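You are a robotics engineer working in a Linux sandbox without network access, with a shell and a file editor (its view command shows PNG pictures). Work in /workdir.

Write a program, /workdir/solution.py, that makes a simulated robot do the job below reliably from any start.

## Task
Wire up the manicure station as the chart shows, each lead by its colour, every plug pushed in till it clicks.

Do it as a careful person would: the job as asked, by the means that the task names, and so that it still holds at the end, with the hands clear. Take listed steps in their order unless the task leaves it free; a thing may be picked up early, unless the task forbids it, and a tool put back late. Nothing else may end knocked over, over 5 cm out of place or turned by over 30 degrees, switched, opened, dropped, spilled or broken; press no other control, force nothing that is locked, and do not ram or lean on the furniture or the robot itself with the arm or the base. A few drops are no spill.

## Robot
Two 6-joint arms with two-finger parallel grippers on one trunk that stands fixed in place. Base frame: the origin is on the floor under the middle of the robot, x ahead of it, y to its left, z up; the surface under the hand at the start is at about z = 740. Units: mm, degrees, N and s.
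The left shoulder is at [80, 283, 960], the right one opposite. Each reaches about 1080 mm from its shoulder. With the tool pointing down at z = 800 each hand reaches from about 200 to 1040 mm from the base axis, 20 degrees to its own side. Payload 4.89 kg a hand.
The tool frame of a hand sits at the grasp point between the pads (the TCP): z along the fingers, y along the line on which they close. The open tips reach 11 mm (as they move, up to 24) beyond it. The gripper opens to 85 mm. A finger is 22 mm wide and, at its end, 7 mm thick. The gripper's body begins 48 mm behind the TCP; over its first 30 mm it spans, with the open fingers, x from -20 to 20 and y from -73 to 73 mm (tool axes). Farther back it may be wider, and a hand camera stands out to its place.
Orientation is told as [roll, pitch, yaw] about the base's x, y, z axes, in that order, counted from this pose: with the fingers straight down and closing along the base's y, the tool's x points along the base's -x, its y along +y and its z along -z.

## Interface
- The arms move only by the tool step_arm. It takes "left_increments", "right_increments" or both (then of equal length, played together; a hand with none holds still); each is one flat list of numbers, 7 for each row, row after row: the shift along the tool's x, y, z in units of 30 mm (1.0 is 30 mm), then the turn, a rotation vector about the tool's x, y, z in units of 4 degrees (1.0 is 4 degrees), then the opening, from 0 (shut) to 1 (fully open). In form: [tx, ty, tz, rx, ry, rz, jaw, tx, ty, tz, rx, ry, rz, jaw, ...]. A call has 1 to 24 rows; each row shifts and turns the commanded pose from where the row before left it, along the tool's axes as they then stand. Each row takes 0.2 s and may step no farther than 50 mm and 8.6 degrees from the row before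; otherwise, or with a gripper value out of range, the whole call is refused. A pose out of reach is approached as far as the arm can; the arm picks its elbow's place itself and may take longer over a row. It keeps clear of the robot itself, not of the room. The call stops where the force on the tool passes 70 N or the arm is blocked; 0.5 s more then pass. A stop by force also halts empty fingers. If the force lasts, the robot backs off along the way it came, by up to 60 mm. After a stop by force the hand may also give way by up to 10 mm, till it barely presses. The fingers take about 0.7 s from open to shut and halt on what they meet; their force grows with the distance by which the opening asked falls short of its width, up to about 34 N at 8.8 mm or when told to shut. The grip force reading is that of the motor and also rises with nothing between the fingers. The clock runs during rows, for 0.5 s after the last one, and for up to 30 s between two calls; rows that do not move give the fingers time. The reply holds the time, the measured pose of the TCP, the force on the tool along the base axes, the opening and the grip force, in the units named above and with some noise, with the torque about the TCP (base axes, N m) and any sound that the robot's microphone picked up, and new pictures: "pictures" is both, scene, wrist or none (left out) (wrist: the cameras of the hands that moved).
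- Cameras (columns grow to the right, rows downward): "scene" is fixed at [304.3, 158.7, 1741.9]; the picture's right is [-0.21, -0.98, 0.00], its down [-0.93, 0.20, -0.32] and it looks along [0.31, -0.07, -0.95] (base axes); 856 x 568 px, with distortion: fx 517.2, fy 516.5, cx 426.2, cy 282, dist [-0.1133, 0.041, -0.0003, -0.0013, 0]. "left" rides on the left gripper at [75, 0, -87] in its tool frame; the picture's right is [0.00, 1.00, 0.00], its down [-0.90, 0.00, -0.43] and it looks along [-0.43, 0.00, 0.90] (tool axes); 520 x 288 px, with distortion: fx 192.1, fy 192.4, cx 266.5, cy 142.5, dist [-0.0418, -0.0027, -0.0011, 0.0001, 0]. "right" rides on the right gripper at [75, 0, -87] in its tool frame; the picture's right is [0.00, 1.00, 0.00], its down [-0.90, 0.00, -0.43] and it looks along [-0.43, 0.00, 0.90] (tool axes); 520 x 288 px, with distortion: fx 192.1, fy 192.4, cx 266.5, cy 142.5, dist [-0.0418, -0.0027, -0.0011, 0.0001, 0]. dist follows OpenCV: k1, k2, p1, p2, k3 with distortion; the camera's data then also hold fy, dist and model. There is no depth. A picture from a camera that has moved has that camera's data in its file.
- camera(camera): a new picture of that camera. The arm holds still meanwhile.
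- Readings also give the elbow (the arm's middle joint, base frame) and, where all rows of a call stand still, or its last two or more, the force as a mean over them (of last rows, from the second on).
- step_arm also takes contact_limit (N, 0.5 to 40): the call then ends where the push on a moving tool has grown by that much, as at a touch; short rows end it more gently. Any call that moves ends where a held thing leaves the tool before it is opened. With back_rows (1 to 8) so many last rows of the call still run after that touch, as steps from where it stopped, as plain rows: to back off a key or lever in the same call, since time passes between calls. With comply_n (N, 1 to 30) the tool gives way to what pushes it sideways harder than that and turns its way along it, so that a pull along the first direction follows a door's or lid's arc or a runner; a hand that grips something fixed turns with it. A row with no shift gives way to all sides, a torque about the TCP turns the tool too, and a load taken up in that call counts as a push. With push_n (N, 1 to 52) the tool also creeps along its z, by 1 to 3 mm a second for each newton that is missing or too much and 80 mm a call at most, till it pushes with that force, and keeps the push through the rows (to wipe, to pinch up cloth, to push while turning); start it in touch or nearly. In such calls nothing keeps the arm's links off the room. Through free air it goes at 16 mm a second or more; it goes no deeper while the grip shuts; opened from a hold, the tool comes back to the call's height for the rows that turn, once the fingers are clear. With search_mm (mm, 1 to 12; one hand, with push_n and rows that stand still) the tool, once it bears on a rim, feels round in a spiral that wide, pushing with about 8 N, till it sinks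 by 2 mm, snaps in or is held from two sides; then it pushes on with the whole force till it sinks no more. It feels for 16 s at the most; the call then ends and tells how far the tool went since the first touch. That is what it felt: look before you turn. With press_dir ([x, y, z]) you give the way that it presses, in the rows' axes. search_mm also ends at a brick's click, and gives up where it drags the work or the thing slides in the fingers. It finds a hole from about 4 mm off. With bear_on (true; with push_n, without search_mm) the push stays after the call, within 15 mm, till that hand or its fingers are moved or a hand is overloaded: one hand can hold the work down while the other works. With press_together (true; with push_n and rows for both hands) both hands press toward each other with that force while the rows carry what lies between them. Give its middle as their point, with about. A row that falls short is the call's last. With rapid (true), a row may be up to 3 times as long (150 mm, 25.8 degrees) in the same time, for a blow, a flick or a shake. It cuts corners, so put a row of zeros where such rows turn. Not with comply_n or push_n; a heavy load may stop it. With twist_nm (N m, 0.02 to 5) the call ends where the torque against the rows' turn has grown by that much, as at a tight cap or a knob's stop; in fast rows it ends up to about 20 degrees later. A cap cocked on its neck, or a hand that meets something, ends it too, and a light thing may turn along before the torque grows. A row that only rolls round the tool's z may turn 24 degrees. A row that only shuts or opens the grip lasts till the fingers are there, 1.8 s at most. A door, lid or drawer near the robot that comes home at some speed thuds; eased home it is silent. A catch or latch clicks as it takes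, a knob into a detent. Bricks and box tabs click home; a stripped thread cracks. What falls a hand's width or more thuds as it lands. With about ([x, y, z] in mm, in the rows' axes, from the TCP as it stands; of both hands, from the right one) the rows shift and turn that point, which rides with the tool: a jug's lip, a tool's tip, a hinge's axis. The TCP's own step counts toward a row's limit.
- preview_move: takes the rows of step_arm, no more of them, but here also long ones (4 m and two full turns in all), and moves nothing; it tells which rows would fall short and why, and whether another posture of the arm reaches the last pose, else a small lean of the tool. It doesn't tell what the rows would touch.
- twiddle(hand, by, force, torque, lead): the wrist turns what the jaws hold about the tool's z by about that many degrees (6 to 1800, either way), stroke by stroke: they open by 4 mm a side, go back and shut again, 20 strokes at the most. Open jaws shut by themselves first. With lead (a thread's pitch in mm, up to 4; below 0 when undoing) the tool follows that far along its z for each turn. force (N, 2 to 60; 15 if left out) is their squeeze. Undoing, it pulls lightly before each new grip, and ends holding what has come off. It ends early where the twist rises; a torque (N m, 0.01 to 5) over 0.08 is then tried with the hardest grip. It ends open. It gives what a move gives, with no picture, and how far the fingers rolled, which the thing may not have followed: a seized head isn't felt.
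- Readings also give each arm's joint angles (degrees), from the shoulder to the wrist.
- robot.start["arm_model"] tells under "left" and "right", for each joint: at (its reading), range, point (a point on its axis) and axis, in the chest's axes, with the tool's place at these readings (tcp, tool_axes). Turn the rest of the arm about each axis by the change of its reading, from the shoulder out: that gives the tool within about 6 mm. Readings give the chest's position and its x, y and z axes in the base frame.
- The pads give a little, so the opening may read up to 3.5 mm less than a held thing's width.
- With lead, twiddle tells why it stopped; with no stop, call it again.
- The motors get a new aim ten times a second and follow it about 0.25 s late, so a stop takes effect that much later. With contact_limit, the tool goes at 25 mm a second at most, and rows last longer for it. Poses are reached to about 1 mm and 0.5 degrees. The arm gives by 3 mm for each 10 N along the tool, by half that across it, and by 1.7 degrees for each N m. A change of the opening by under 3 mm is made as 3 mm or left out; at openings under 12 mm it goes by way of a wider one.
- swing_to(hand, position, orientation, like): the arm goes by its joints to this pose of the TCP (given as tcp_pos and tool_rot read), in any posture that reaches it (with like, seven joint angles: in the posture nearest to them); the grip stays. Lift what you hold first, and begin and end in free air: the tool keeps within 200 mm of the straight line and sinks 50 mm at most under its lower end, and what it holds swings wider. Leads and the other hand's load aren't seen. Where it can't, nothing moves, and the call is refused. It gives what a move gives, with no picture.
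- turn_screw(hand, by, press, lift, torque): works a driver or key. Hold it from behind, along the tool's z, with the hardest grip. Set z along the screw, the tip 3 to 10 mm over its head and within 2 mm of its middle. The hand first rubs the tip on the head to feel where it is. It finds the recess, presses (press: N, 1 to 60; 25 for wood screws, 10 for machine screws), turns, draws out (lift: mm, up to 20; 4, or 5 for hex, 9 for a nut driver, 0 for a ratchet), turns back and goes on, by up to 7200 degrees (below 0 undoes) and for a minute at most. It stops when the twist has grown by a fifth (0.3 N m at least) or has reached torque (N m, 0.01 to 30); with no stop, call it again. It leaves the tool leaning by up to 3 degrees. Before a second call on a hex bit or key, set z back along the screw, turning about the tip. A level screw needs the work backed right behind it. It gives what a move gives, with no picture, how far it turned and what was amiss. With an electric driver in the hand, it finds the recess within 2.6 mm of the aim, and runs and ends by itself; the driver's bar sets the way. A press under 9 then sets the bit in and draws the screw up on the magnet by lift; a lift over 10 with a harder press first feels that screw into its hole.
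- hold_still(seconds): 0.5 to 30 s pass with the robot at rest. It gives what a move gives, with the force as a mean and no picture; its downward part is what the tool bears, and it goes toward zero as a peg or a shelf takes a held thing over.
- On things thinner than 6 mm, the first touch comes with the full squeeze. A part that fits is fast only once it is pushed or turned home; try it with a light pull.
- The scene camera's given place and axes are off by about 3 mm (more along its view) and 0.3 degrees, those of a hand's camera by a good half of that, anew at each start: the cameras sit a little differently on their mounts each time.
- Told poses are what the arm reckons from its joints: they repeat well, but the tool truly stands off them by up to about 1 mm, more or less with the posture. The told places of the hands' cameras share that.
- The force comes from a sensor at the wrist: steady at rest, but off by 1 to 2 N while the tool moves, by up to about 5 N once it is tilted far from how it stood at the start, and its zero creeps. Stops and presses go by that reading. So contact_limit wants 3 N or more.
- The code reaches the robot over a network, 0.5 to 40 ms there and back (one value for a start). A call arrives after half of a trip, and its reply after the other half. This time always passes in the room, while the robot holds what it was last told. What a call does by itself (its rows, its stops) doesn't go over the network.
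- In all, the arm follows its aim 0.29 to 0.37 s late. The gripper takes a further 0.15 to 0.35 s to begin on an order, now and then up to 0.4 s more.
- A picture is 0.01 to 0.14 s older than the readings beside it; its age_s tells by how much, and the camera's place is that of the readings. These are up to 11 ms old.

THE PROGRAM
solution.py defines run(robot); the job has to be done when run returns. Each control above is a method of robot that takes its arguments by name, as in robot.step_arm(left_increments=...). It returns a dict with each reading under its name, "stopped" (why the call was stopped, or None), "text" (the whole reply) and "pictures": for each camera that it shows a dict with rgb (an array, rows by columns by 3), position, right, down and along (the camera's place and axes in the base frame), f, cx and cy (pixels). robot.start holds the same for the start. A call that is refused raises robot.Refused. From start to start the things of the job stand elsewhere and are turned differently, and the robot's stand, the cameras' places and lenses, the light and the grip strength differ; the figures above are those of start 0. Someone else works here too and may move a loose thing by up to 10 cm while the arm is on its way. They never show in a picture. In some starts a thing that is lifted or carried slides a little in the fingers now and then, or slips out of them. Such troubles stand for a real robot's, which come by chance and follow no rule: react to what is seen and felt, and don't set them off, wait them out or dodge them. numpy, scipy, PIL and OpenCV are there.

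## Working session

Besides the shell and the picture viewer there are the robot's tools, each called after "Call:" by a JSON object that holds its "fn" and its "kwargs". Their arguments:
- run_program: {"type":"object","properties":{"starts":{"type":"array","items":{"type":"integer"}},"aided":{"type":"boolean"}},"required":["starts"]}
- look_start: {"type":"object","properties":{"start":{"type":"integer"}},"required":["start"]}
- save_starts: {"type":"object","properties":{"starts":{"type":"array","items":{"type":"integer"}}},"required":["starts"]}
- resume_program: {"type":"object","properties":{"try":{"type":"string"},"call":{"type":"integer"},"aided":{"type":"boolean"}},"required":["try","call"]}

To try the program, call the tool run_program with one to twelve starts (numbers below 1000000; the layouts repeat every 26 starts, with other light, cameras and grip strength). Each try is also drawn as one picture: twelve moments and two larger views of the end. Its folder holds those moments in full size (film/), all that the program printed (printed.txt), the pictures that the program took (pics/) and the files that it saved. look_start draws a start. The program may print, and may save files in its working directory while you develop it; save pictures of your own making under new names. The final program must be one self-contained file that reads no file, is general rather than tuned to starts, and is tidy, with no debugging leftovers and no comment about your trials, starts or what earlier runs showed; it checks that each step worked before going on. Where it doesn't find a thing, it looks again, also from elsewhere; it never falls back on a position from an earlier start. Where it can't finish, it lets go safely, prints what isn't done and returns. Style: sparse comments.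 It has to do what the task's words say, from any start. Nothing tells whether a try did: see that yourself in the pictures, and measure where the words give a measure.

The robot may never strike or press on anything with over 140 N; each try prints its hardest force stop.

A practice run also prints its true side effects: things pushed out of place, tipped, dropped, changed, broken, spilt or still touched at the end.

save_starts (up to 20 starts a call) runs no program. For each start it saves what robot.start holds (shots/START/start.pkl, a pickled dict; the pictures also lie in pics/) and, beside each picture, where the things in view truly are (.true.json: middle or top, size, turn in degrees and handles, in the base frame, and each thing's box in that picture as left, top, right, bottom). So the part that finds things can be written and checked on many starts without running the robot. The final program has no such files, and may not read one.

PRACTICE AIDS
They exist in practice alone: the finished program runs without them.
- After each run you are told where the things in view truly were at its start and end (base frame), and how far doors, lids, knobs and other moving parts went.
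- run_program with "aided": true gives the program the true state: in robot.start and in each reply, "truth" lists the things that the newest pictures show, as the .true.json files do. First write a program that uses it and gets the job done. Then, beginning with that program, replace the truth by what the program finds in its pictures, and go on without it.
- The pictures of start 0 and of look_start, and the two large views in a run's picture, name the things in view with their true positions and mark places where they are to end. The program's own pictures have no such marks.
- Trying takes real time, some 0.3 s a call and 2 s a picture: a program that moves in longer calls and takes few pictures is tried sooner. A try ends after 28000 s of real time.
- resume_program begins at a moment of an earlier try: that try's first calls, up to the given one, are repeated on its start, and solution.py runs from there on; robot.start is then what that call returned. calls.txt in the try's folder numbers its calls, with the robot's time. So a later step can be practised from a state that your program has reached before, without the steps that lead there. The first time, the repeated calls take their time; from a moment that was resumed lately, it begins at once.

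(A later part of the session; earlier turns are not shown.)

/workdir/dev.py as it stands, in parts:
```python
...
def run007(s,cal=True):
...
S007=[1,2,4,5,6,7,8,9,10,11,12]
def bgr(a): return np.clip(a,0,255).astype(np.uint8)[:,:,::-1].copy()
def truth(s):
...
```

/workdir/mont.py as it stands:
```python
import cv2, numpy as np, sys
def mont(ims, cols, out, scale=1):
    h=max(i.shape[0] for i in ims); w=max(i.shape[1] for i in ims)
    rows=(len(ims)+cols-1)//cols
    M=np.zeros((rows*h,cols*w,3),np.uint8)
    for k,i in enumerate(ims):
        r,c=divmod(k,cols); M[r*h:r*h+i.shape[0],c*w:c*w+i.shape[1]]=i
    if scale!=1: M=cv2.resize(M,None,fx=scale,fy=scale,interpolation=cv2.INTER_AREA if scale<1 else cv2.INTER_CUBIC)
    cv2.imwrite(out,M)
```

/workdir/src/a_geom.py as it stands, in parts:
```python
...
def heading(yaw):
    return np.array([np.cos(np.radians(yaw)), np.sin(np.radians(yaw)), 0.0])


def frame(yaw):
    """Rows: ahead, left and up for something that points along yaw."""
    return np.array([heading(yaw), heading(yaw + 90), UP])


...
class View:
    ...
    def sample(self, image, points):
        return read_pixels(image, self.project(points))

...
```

View /workdir/v/a.png

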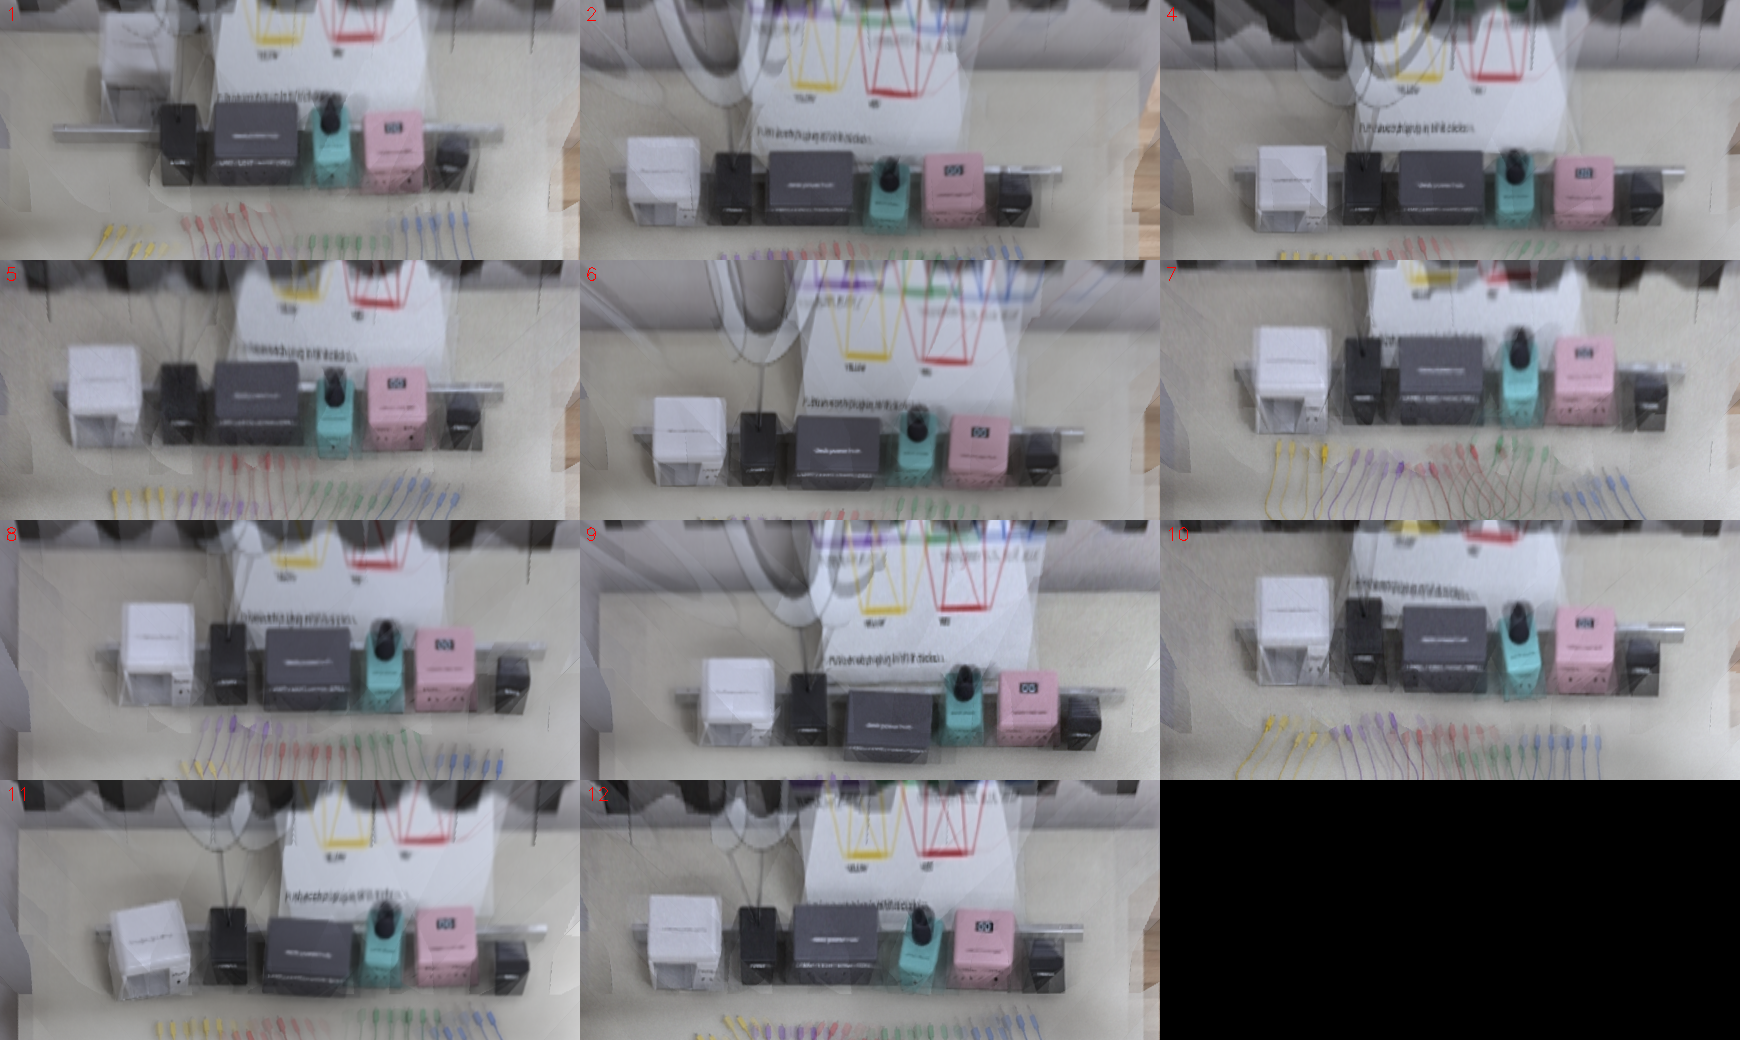

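```bash
cd /workdir && cat > src/b_devices.py <<'E'
SOCKET_Z = TABLE + 30
LABEL_HEIGHT = 45.0
DEPTH = 110.0

# tint: log(red/green) and log(blue/green) against the table; light: range of brightness against the table
Kind = namedtuple("Kind", "width height tint light sockets")
KINDS = {
    "curing lamp": Kind(140, 76, (-0.02, 0.11), (0.7, 3.0), ((-47.5, "POWER"),)),
    "ring light": Kind(70, 55, (-0.02, 0.11), (0.0, 0.48), ((0, "POWER"),)),
    "power hub": Kind(165, 55, (-0.02, 0.17), (0.25, 0.8), ((60, "LAMP"), (20, "LIGHT"), (-20, "SHAKER"), (-60, "DRILL"))),
    "polish shaker": Kind(74, 56, (-0.4, 0.05), (0.4, 3.0), ((0, "POWER"),)),
    "drill unit": Kind(118, 60, (0.19, 0.11), (0.5, 3.0), ((28, "POWER"), (-28, "PEDAL"))),
    "foot pedal": Kind(70, 55, (-0.02, 0.11), (0.0, 0.55), ((0, "SIGNAL"),)),
}
LEAD_TINTS = {"purple": (0.42, 0.87), "yellow": (0.15, -1.2), "green": (-0.79, -0.36),
              "red": (1.14, 0.17), "blue": (-0.48, 0.72)}


@dataclass
class Pose:
    """A place and a heading on the table, with how well it matched the pictures."""
    place: np.ndarray
    yaw: float
    score: float = 0.0

    def at(self, points):
        return self.place + np.asarray(points) @ frame(self.yaw)


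def tint_and_light(view, blur=0.7):
    colour = (cv2.GaussianBlur(view.rgb, (0, 0), blur) + 2) / view.paper
    return np.log(colour[..., [0, 2]] / colour[..., [1]]).astype(np.float32), colour.mean(2).astype(np.float32)


def likeness(view, kind):
    tint, light = tint_and_light(view, 1.0)
    spread = (0.13, 0.09) if kind.tint[0] < -0.2 else (0.07, 0.07)
    if kind.light[1] < 1:
        spread = (0.12, 0.16)
    hue = np.exp(-0.5 * (((tint - kind.tint) / spread) ** 2).sum(2))
    low, high = kind.light
    return (hue * np.clip((light - low) / 0.1 + 0.5, 0, 1) * np.clip((high - light) / 0.1 + 0.5, 0, 1)).astype(np.float32)


def footprint_candidates(views, kind, cell=3.0):
    """Places where something of this colour and width stands; a pose is the foot of its front's middle."""
    xs, ys = np.arange(600, 1150, cell), np.arange(-620, 660, cell)
    ground = np.stack(np.broadcast_arrays(xs[:, None], ys[None, :], TABLE + 3), -1)
    top = ground + UP * (kind.height - 12)
    total, weight = 0, 1e-3
    for view in views:
        match = likeness(view, kind)
        seen = view.sample(view.clear, ground) * view.sample(view.clear, top)
        seen = seen * (300 / np.linalg.norm(top - view.position, axis=-1)) ** 4
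        total = total + seen * np.minimum(view.sample(match, ground), view.sample(match, top))
        weight = weight + seen
    filled = (total / weight).astype(np.float32)
    offsets = np.arange(-40, 41) * cell
    yaws = np.arange(-18, 19, 3)
    scores = []
    for yaw in yaws:
        local = np.stack(np.broadcast_arrays(offsets[:, None], offsets[None, :], 0), -1) @ frame(yaw).T
        ahead, aside = local[..., 0], np.abs(local[..., 1]) - kind.width / 2
        inside = (ahead > 0) & (ahead < 50) & (aside < 0)
        front = (ahead > -15) & (ahead <= 0) & (aside < 0)
        sides = (ahead > 0) & (ahead < 50) & (aside >= 0) & (aside < 12)
        kernel = inside / inside.sum() - 0.6 * front / front.sum() - 0.8 * sides / sides.sum()
        scores.append(cv2.filter2D(filled, -1, kernel.astype(np.float32), borderType=cv2.BORDER_CONSTANT))
    best, turn = np.max(scores, 0), np.argmax(scores, 0)
    peaks = np.argwhere((best == ndimage.maximum_filter(best, 25)) & (best > 0.05))
    found = [Pose(np.array([xs[i], ys[j], TABLE]), float(yaws[turn[i, j]]), float(best[i, j])) for i, j in peaks]
    return sorted(found, key=lambda pose: -pose.score)[:4]


def find_devices(views):
    """The best choice of candidates that keeps the devices in their order, from left to right."""
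    rows = [((), 0.0)]
    for name, kind in KINDS.items():
        candidates = footprint_candidates(views, kind)
        longer = list(rows)
        for chosen, score in rows:
            for pose in candidates:
                if all(apart(KINDS[other], placed, kind, pose) for other, placed in chosen):
                    longer.append((chosen + ((name, pose),), score + pose.score))
        rows = sorted(longer, key=lambda row: -row[1])[:40]
    return dict(rows[0][0])


def apart(left_kind, left, right_kind, right):
    ahead, aside = abs(left.place[0] - right.place[0]), left.place[1] - right.place[1]
    return aside > (left_kind.width + right_kind.width) / 2 - 12 or (aside > -30 and ahead > DEPTH - 10)
E
cat > t1.py <<'E'
from dev import *
import time
ims=[]
for s in S007:
    V=run007(s); vs=V['left'][:3]+V['right'][:3]
    t=time.time(); d=find_devices(vs); t=time.time()-t
    print(s,round(t,1),' | '.join(f"{n[:4]} {p.place[0]:.0f},{p.place[1]:.0f},{p.yaw:.0f} s{p.score:.2f}" for n,p in d.items()))
    print('    ',[(t['name'],(np.array(t['centre'])-heading(t['yaw']+90)*55).round()[:2].tolist(),t['yaw']+90) for t in truth(s) if 'plug' not in t['name']])
E
python t1.py
```

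```text
1 1.0 ring 846,247,-3 s0.36 | powe 822,49,15 s0.28 | poli 843,-68,6 s0.61 | dril 828,-191,3 s0.67 | foot 831,-302,-6 s0.55
     [('drill unit', [829.0, -188.0], 3.0), ('desk ring light', [850.0, 245.0], 0.0)]
2 1.0 curi 750,433,0 s0.40 | ring 741,286,12 s0.32 | powe 726,157,-12 s0.22 | poli 729,-14,-3 s0.60 | dril 747,-152,3 s0.53 | foot 741,-278,6 s0.43
     [('desk ring light', [750.0, 295.0], 0.0), ('polish shaker', [727.0, -11.0], -6.0)]
4 1.0 curi 786,337,0 s0.38 | ring 747,208,9 s0.33 | powe 714,16,18 s0.27 | poli 741,-113,0 s0.59 | dril 738,-245,-3 s0.61 | foot 744,-380,12 s0.48
     [('mini curing lamp', [734.0, 338.0], 0.0), ('foot pedal', [750.0, -372.0], 0.0)]
5 0.9 curi 849,394,0 s0.45 | ring 846,253,3 s0.32 | powe 819,43,18 s0.27 | poli 816,-68,0 s0.65 | dril 834,-194,3 s0.66 | foot 834,-326,-3 s0.55
     [('polish shaker', [817.0, -65.0], -2.0), ('drill unit', [836.0, -193.0], 2.0)]
6 0.9 curi 750,385,0 s0.41 | ring 747,274,-18 s0.32 | powe 720,109,-15 s0.36 | poli 747,-74,0 s0.60 | dril 741,-197,-3 s0.54 | foot 738,-338,18 s0.35
     [('drill unit', [740.0, -191.0], -4.0), ('mini curing lamp', [750.0, 385.0], 0.0)]
7 0.9 curi 870,337,0 s0.44 | ring 897,193,3 s0.45 | powe 882,-5,15 s0.43 | poli 891,-119,0 s0.68 | dril 894,-248,0 s0.61 | foot 882,-383,6 s0.63
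     [('foot pedal', [887.0, -380.0], 0.0), ('mini curing lamp', [879.0, 340.0], -1.0)]
8 1.1 curi 849,283,0 s0.45 | ring 846,142,3 s0.40 | powe 816,-56,15 s0.31 | poli 828,-170,0 s0.68 | dril 831,-293,3 s0.69 | foot 825,-425,-3 s0.62
     [('drill unit', [833.0, -289.0], 1.0)]
9 0.9 curi 747,283,0 s0.52 | ring 747,139,6 s0.39 | powe 690,-44,18 s0.40 | poli 750,-167,0 s0.57 | dril 750,-302,3 s0.56 | foot 735,-410,3 s0.51
     [('drill unit', [750.0, -295.0], 0.0), ('desk ring light', [750.0, 145.0], 0.0)]
10 0.9 curi 894,337,-9 s0.40 | ring 894,190,3 s0.40 | powe 861,-5,15 s0.46 | poli 864,-131,12 s0.69 | dril 876,-248,-3 s0.64 | foot 867,-365,0 s0.61
     [('foot pedal', [876.0, -364.0], -1.0), ('polish shaker', [867.0, -128.0], 10.0)]
11 0.9 curi 777,289,9 s0.46 | ring 768,31,18 s0.35 | poli 795,-161,-9 s0.65 | dril 798,-299,3 s0.69 | foot 774,-425,3 s0.62
     [('polish shaker', [794.0, -160.0], -5.0), ('drill unit', [798.0, -292.0], 3.0)]
12 1.1 curi 792,394,0 s0.42 | ring 801,280,-18 s0.38 | powe 786,112,-9 s0.36 | poli 783,-68,-15 s0.66 | dril 792,-206,-3 s0.63 | foot 771,-341,18 s0.52
     [('drill unit', [789.0, -204.0], -3.0)]
```

```bash
cd /workdir && cat > t2.py <<'E'
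from dev import *
ims=[]
for s in [1,2,4,6,11,12]:
    V=run007(s); 
    for v in (V['left'][2],):
        t,l=tint_and_light(v,1.0)
        c=lambda a:a[::-1,::-1][20:150,60:460]
        ims+= [c(bgr(v.rgb/v.paper*170)), c(cv2.applyColorMap(np.clip(l*255,0,255).astype(np.uint8),cv2.COLORMAP_TURBO)), c(cv2.applyColorMap(np.clip((t[...,1]+.1)*255/.5,0,255).astype(np.uint8),cv2.COLORMAP_TURBO))]
mont(ims,3,'v/a.png',1.5)
E
python t2.py
```

```text
(no output)
```

View /workdir/v/a.png

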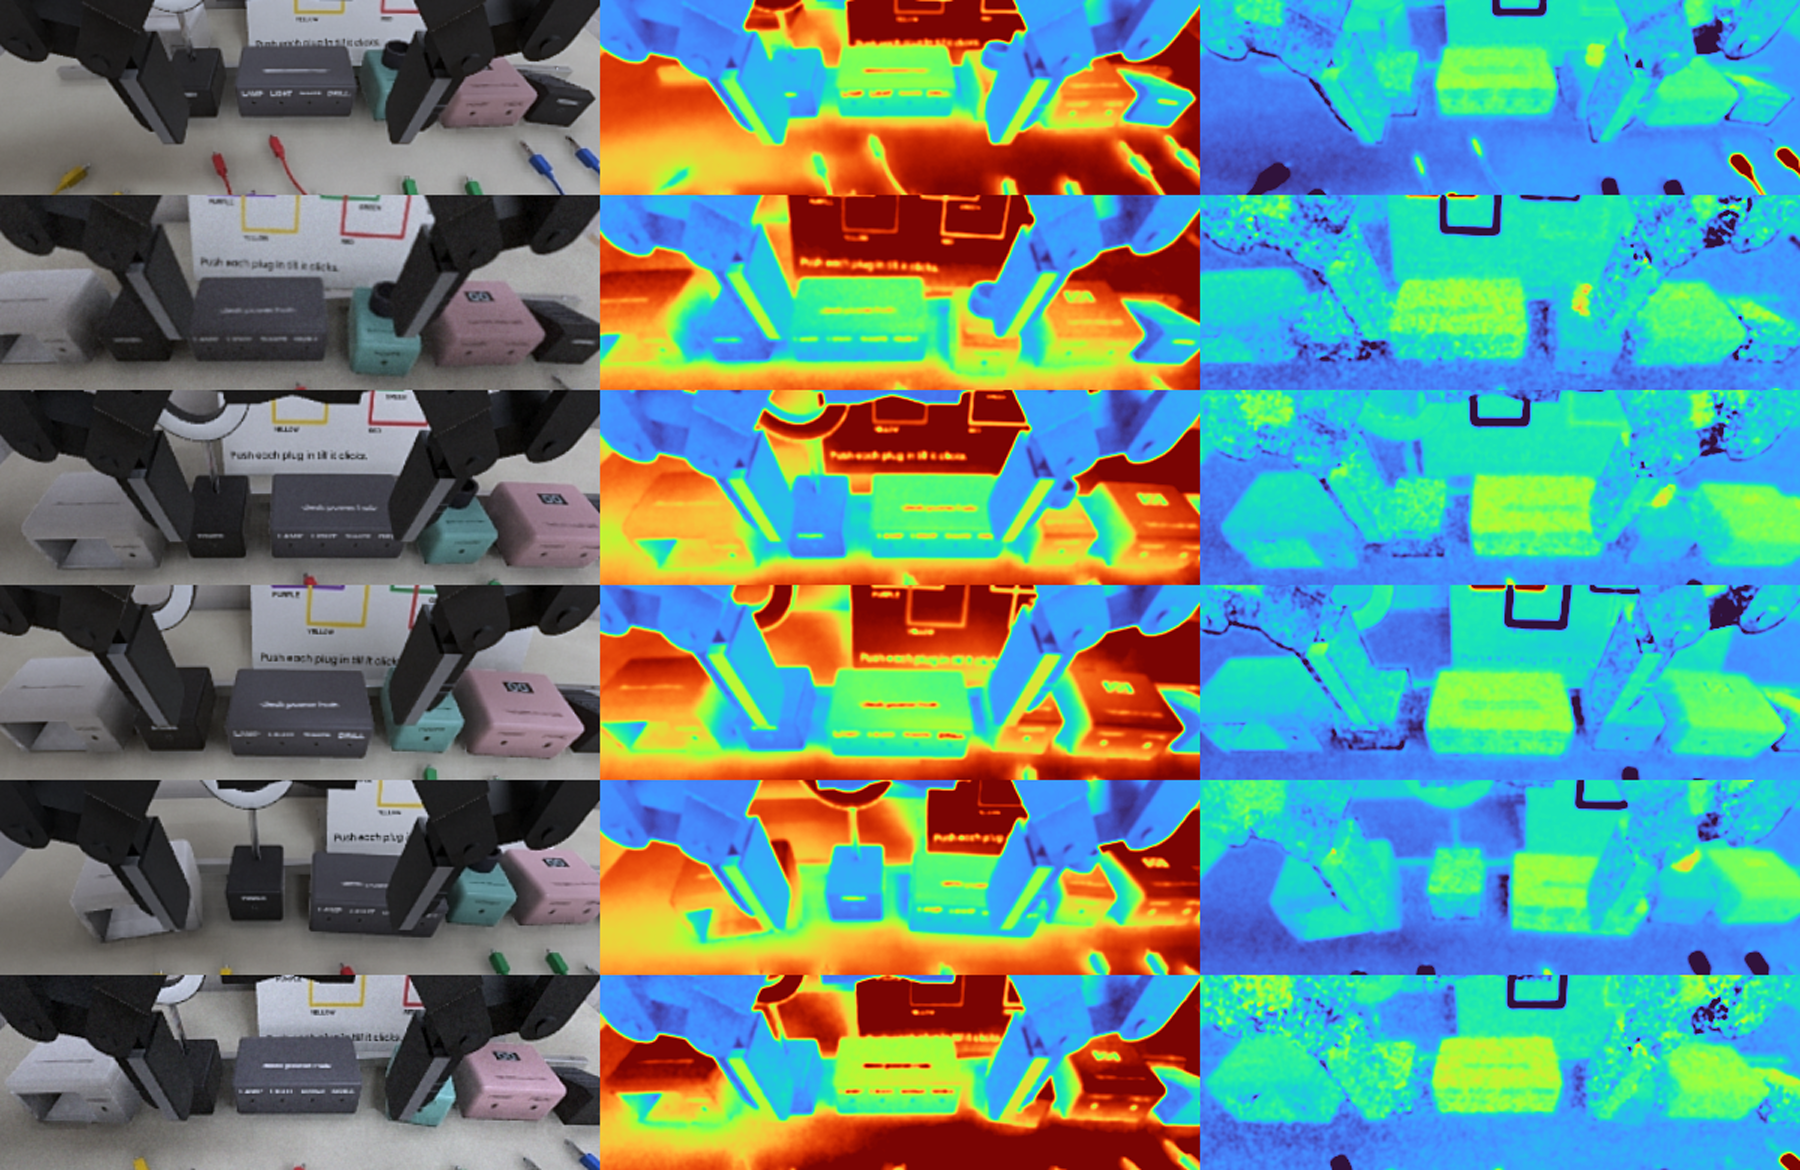

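```bash
cd /workdir && python - <<'E'
import re
s=open('src/b_devices.py').read()
s=s.replace('''    spread = (0.13, 0.09) if kind.tint[0] < -0.2 else (0.07, 0.07)
    if kind.light[1] < 1:
        spread = (0.12, 0.16)
''','''    spread = (0.07 + 0.15 * abs(kind.tint[0]), 0.065)
''')
s=s.replace('Kind(70, 55, (-0.02, 0.11), (0.0, 0.48)','Kind(70, 55, (-0.02, 0.09), (0.0, 0.42)').replace('(-0.02, 0.17), (0.25, 0.8)','(-0.02, 0.18), (0.27, 0.8)').replace('(-0.02, 0.11), (0.0, 0.55)','(-0.02, 0.09), (0.0, 0.5)').replace('(-0.02, 0.11), (0.7, 3.0)','(-0.02, 0.10), (0.55, 3.0)')
s=s.replace('''        inside = (ahead > 0) & (ahead < 50) & (aside < 0)
''','''        inside = (ahead > 0) & (ahead < 70) & (aside < 0)
''').replace('sides = (ahead > 0) & (ahead < 50)','sides = (ahead > 0) & (ahead < 70)').replace('- 0.6 * front / front.sum() - 0.8 * sides','- 0.5 * front / front.sum() - 0.5 * sides')
open('src/b_devices.py','w').write(s)
E
python t1.py
```

```text
1 1.3 curi 1050,100,15 s0.42 | powe 906,88,0 s0.33 | poli 840,-62,0 s0.58 | dril 828,-191,3 s0.67 | foot 834,-305,-3 s0.37
     [('drill unit', [829.0, -188.0], 3.0), ('desk ring light', [850.0, 245.0], 0.0)]
2 1.0 curi 747,433,0 s0.52 | ring 753,286,9 s0.38 | powe 795,142,0 s0.34 | poli 726,-11,-6 s0.51 | dril 747,-155,6 s0.58 | foot 747,-275,3 s0.37
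     [('desk ring light', [750.0, 295.0], 0.0), ('polish shaker', [727.0, -11.0], -6.0)]
4 1.0 curi 732,337,0 s0.56 | ring 753,187,6 s0.39 | powe 756,37,3 s0.37 | poli 738,-113,0 s0.55 | dril 738,-251,3 s0.61 | foot 747,-377,6 s0.39
     [('mini curing lamp', [734.0, 338.0], 0.0), ('foot pedal', [750.0, -372.0], 0.0)]
5 1.0 curi 837,394,0 s0.56 | ring 849,247,-3 s0.33 | powe 903,85,0 s0.34 | poli 813,-68,0 s0.62 | dril 834,-197,3 s0.67 | foot 834,-329,3 s0.36
     [('polish shaker', [817.0, -65.0], -2.0), ('drill unit', [836.0, -193.0], 2.0)]
6 1.0 curi 750,385,0 s0.54 | ring 756,253,-6 s0.39 | powe 744,85,-3 s0.33 | poli 744,-74,0 s0.52 | dril 738,-200,0 s0.60 | foot 750,-335,12 s0.24
     [('drill unit', [740.0, -191.0], -4.0), ('mini curing lamp', [750.0, 385.0], 0.0)]
7 0.9 curi 870,337,0 s0.59 | ring 900,193,3 s0.51 | powe 900,37,0 s0.47 | poli 888,-119,0 s0.68 | dril 894,-248,0 s0.63 | foot 879,-380,0 s0.33
     [('foot pedal', [887.0, -380.0], 0.0), ('mini curing lamp', [879.0, 340.0], -1.0)]
8 0.9 curi 843,283,0 s0.58 | ring 852,145,3 s0.43 | powe 837,-17,0 s0.49 | poli 825,-170,0 s0.65 | dril 831,-293,3 s0.69 | foot 828,-425,-3 s0.41
     [('drill unit', [833.0, -289.0], 1.0)]
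9 0.9 curi 744,283,0 s0.60 | ring 750,142,3 s0.45 | powe 711,-20,0 s0.45 | poli 747,-167,0 s0.53 | dril 747,-299,0 s0.58 | foot 741,-416,9 s0.30
     [('drill unit', [750.0, -295.0], 0.0), ('desk ring light', [750.0, 145.0], 0.0)]
10 0.9 curi 891,337,-6 s0.57 | ring 897,190,3 s0.40 | powe 879,31,0 s0.49 | poli 864,-131,9 s0.67 | dril 873,-248,-3 s0.65 | foot 867,-365,3 s0.37
     [('foot pedal', [876.0, -364.0], -1.0), ('polish shaker', [867.0, -128.0], 10.0)]
11 0.9 curi 771,286,12 s0.59 | ring 801,145,3 s0.45 | powe 822,-14,-6 s0.38 | poli 792,-161,-9 s0.63 | dril 795,-296,0 s0.71 | foot 774,-425,3 s0.53
     [('polish shaker', [794.0, -160.0], -5.0), ('drill unit', [798.0, -292.0], 3.0)]
12 0.9 curi 786,394,0 s0.60 | ring 801,247,-3 s0.48 | powe 804,88,3 s0.43 | poli 780,-71,-9 s0.62 | dril 792,-206,-3 s0.62 | foot 774,-332,0 s0.46
     [('drill unit', [789.0, -204.0], -3.0)]
```

```bash
cd /workdir && python - <<'E'
s=open('src/b_devices.py').read()
a=s.index('def footprint_candidates'); b=s.index('def find_devices')
s=s[:a]+'''def plan_map(views, images, points):
    """The images' values at these points, the nearer views counting more."""
    total, weight = 0, 1e-3
    for view, image in zip(views, images):
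        seen = view.sample(view.clear, points) * (300 / np.linalg.norm(points - view.position, axis=-1)) ** 4
        total, weight = total + seen * view.sample(image, points), weight + seen
    return (total / weight).astype(np.float32)


def device_candidates(views, kind, cell=3.0):
    """Places where something of this colour and size stands; a pose is the foot of its front's middle."""
    xs, ys = np.arange(600, 1200, cell), np.arange(-620, 660, cell)
    plane = np.stack(np.broadcast_arrays(xs[:, None], ys[None, :], TABLE), -1)
    matches = [likeness(view, kind) for view in views]
    foot, top = (plan_map(views, matches, plane + UP * height) for height in (0, kind.height))
    offsets = np.arange(-50, 51) * cell
    yaws = np.arange(-21, 22, 3)
    scores = []
    for yaw in yaws:
        local = np.stack(np.broadcast_arrays(offsets[:, None], offsets[None, :], 0), -1) @ frame(yaw).T
        ahead, aside = local[..., 0], np.abs(local[..., 1]) - kind.width / 2

        def mean_over(image, start, end, beside=False):
            part = (ahead >= start) & (ahead < end) & ((aside >= 0) & (aside < 12) if beside else aside < 0)
            return cv2.filter2D(image, -1, (part / part.sum()).astype(np.float32), borderType=cv2.BORDER_CONSTANT)

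        scores.append(mean_over(top, 0, kind.depth) - 0.7 * mean_over(top, 0, kind.depth, True)
                      - 0.3 * mean_over(top, DEPTH, DEPTH + 15)
                      + 0.5 * (mean_over(foot, 0, 25) - mean_over(foot, -20, 0)))
    best, turn = np.max(scores, 0), np.argmax(scores, 0)
    peaks = np.argwhere((best == ndimage.maximum_filter(best, 25)) & (best > 0.15))
    found = [Pose(np.array([xs[i], ys[j], TABLE]), float(yaws[turn[i, j]]), float(best[i, j])) for i, j in peaks]
    return sorted(found, key=lambda pose: -pose.score)[:4]


'''+s[b:]
s=s.replace('footprint_candidates','device_candidates').replace('"width height tint','"width height depth tint')
for k in ('140, 76','165, 55','74, 56','118, 60'): s=s.replace(f'Kind({k},',f'Kind({k}, 110,')
s=s.replace('"ring light": Kind(70, 55,','"ring light": Kind(70, 55, 110,').replace('"foot pedal": Kind(70, 55,','"foot pedal": Kind(70, 55, 50,')
s=s.replace('(0.27, 0.8)','(0.24, 0.8)')
s=s.replace('''    tint, light = tint_and_light(view, 1.0)
''','''    tint, light = (cv2.medianBlur(image, 5) for image in tint_and_light(view))
''')
open('src/b_devices.py','w').write(s)
E
python t1.py
```

```text
1 2.4 curi 975,328,-3 s0.60 | ring 852,241,3 s0.65 | powe 858,88,0 s0.68 | poli 846,-65,6 s0.73 | dril 831,-188,3 s0.91 | foot 834,-299,-18 s0.71
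     [('drill unit', [829.0, -188.0], 3.0), ('desk ring light', [850.0, 245.0], 0.0)]
2 2.2 curi 753,430,0 s0.80 | ring 753,292,0 s0.67 | powe 753,139,0 s0.69 | poli 732,-11,-6 s0.69 | dril 747,-149,3 s0.89 | foot 747,-269,0 s0.72
     [('desk ring light', [750.0, 295.0], 0.0), ('polish shaker', [727.0, -11.0], -6.0)]
4 2.1 curi 735,337,0 s0.83 | ring 753,196,-3 s0.78 | powe 753,40,0 s0.78 | poli 747,-110,0 s0.74 | dril 741,-248,3 s0.96 | foot 750,-371,3 s0.80
     [('mini curing lamp', [734.0, 338.0], 0.0), ('foot pedal', [750.0, -372.0], 0.0)]
5 1.9 curi 846,391,0 s0.82 | ring 849,241,3 s0.67 | powe 855,88,0 s0.74 | poli 822,-68,0 s0.74 | dril 837,-194,3 s0.95 | foot 837,-326,-3 s0.70
     [('polish shaker', [817.0, -65.0], -2.0), ('drill unit', [836.0, -193.0], 2.0)]
6 2.0 curi 753,382,0 s0.82 | ring 750,244,-3 s0.73 | powe 741,88,-3 s0.66 | poli 750,-71,-6 s0.70 | dril 741,-194,-3 s0.92 | foot 747,-323,3 s0.61
     [('drill unit', [740.0, -191.0], -4.0), ('mini curing lamp', [750.0, 385.0], 0.0)]
7 1.9 curi 879,340,-3 s0.85 | ring 906,193,0 s0.88 | powe 906,40,0 s0.81 | poli 897,-119,0 s0.76 | dril 900,-248,3 s0.83 | foot 876,-383,12 s0.63
     [('foot pedal', [887.0, -380.0], 0.0), ('mini curing lamp', [879.0, 340.0], -1.0)]
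8 2.0 curi 852,283,0 s0.77 | ring 852,142,3 s0.78 | powe 843,-14,0 s0.84 | poli 834,-167,0 s0.80 | dril 834,-290,3 s0.97 | foot 831,-425,0 s0.75
     [('drill unit', [833.0, -289.0], 1.0)]
9 2.0 curi 750,286,-3 s0.79 | ring 753,142,0 s0.74 | powe 711,-14,-3 s0.82 | poli 753,-167,0 s0.73 | dril 753,-299,3 s0.83 | foot 738,-407,3 s0.71
     [('drill unit', [750.0, -295.0], 0.0), ('desk ring light', [750.0, 145.0], 0.0)]
10 2.3 curi 900,334,0 s0.77 | ring 903,190,3 s0.80 | powe 885,31,0 s0.91 | poli 867,-128,12 s0.80 | dril 879,-248,-3 s0.87 | foot 870,-362,3 s0.67
     [('foot pedal', [876.0, -364.0], -1.0), ('polish shaker', [867.0, -128.0], 10.0)]
11 2.1 curi 774,289,9 s0.84 | ring 801,142,3 s0.80 | powe 777,-14,-3 s0.75 | poli 798,-167,0 s0.77 | dril 798,-293,3 s0.97 | foot 780,-422,0 s0.89
     [('polish shaker', [794.0, -160.0], -5.0), ('drill unit', [798.0, -292.0], 3.0)]
12 2.5 curi 792,394,-3 s0.84 | ring 804,244,3 s0.83 | powe 807,91,0 s0.90 | poli 786,-71,-15 s0.74 | dril 792,-203,-3 s0.92 | foot 783,-332,0 s0.80
     [('drill unit', [789.0, -204.0], -3.0)]
```

```bash
cd /workdir && cat > src/c_faces.py <<'E'
def lead_likeness(view, colour):
    """How far each pixel's tint goes from the table's toward this lead's: about 1 on the lead."""
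    tint, _ = tint_and_light(view, 0.6)
    aim = np.array(LEAD_TINTS[colour], np.float32)
    size = np.linalg.norm(aim)
    along = tint @ aim / size ** 2
    across = np.abs(tint @ np.array([-aim[1], aim[0]], np.float32)) / size ** 2
    return np.clip(along - 2.5 * np.maximum(across - 0.1 - 0.15 * along, 0), 0, 1).astype(np.float32)


def face_pattern(kind, cell=0.25):
    """The labels and sockets of a front, light on dark or dark on light, one pixel to the millimetre."""
    dark = kind.light[1] < 1
    canvas = np.zeros((int(56 / cell), int(kind.width / cell)), np.float32)
    for aside, label in kind.sockets:
        column = int((kind.width / 2 - aside) / cell)
        text = np.zeros((80, 400), np.uint8)
        cv2.putText(text, label, (10, 60), cv2.FONT_HERSHEY_SIMPLEX, 1.8, 1, 7)
        left, top, width, height = cv2.boundingRect(text)
        size = (int(30.5 / cell), int(min(7.5, 33 / len(label)) / cell))
        text = cv2.resize(text[top:top + height, left:left + width].astype(np.float32), size, interpolation=cv2.INTER_AREA)
        row = int((56 - LABEL_HEIGHT) / cell) - size[1] // 2
        canvas[row:row + size[1], column - size[0] // 2:][:, :size[0]] = text if dark else -0.6 * text
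        middle = (column, int((56 - (SOCKET_Z - TABLE)) / cell))
        cv2.circle(canvas, middle, int(4.0 / cell), 0.5 if dark else 0, -1)
        cv2.circle(canvas, middle, int(3.2 / cell), -0.6 if dark else -1.5, -1)
    return cv2.resize(canvas, (kind.width, 56), interpolation=cv2.INTER_AREA)
E
cat > t2.py <<'E'
from dev import *
ims=[]
names=list(KINDS)
for s in [2,4,7,9,12]:
    V=run007(s); vs=V['left'][:3]+V['right'][:3]; d=find_devices(vs); row=[]
    for n,v in zip(names,[V['left'][6],V['left'][5],V['left'][3],V['right'][4],V['right'][5],V['right'][6]]):
        k=KINDS[n]; us=np.arange(k.width/2+10,-k.width/2-10,-.5); zs=np.arange(75,-12,-.5)
        P=d[n].at(np.stack(np.broadcast_arrays(-2,us[None,:],zs[:,None]),-1))
        g=v.sample(v.rgb/v.paper,P); row.append(bgr(g/np.percentile(g,97)*230))
    ims.append(np.hstack(row))
row=[]
for n in names:
    p=np.pad(face_pattern(KINDS[n]),((19,12),(10,10))); row.append(bgr(np.dstack([cv2.resize(p,None,fx=2,fy=2)*80+128]*3)))
ims.append(np.hstack(row))
mont(ims,1,'v/a.png',1.2)
E
python t2.py
```

```text
(no output)
```

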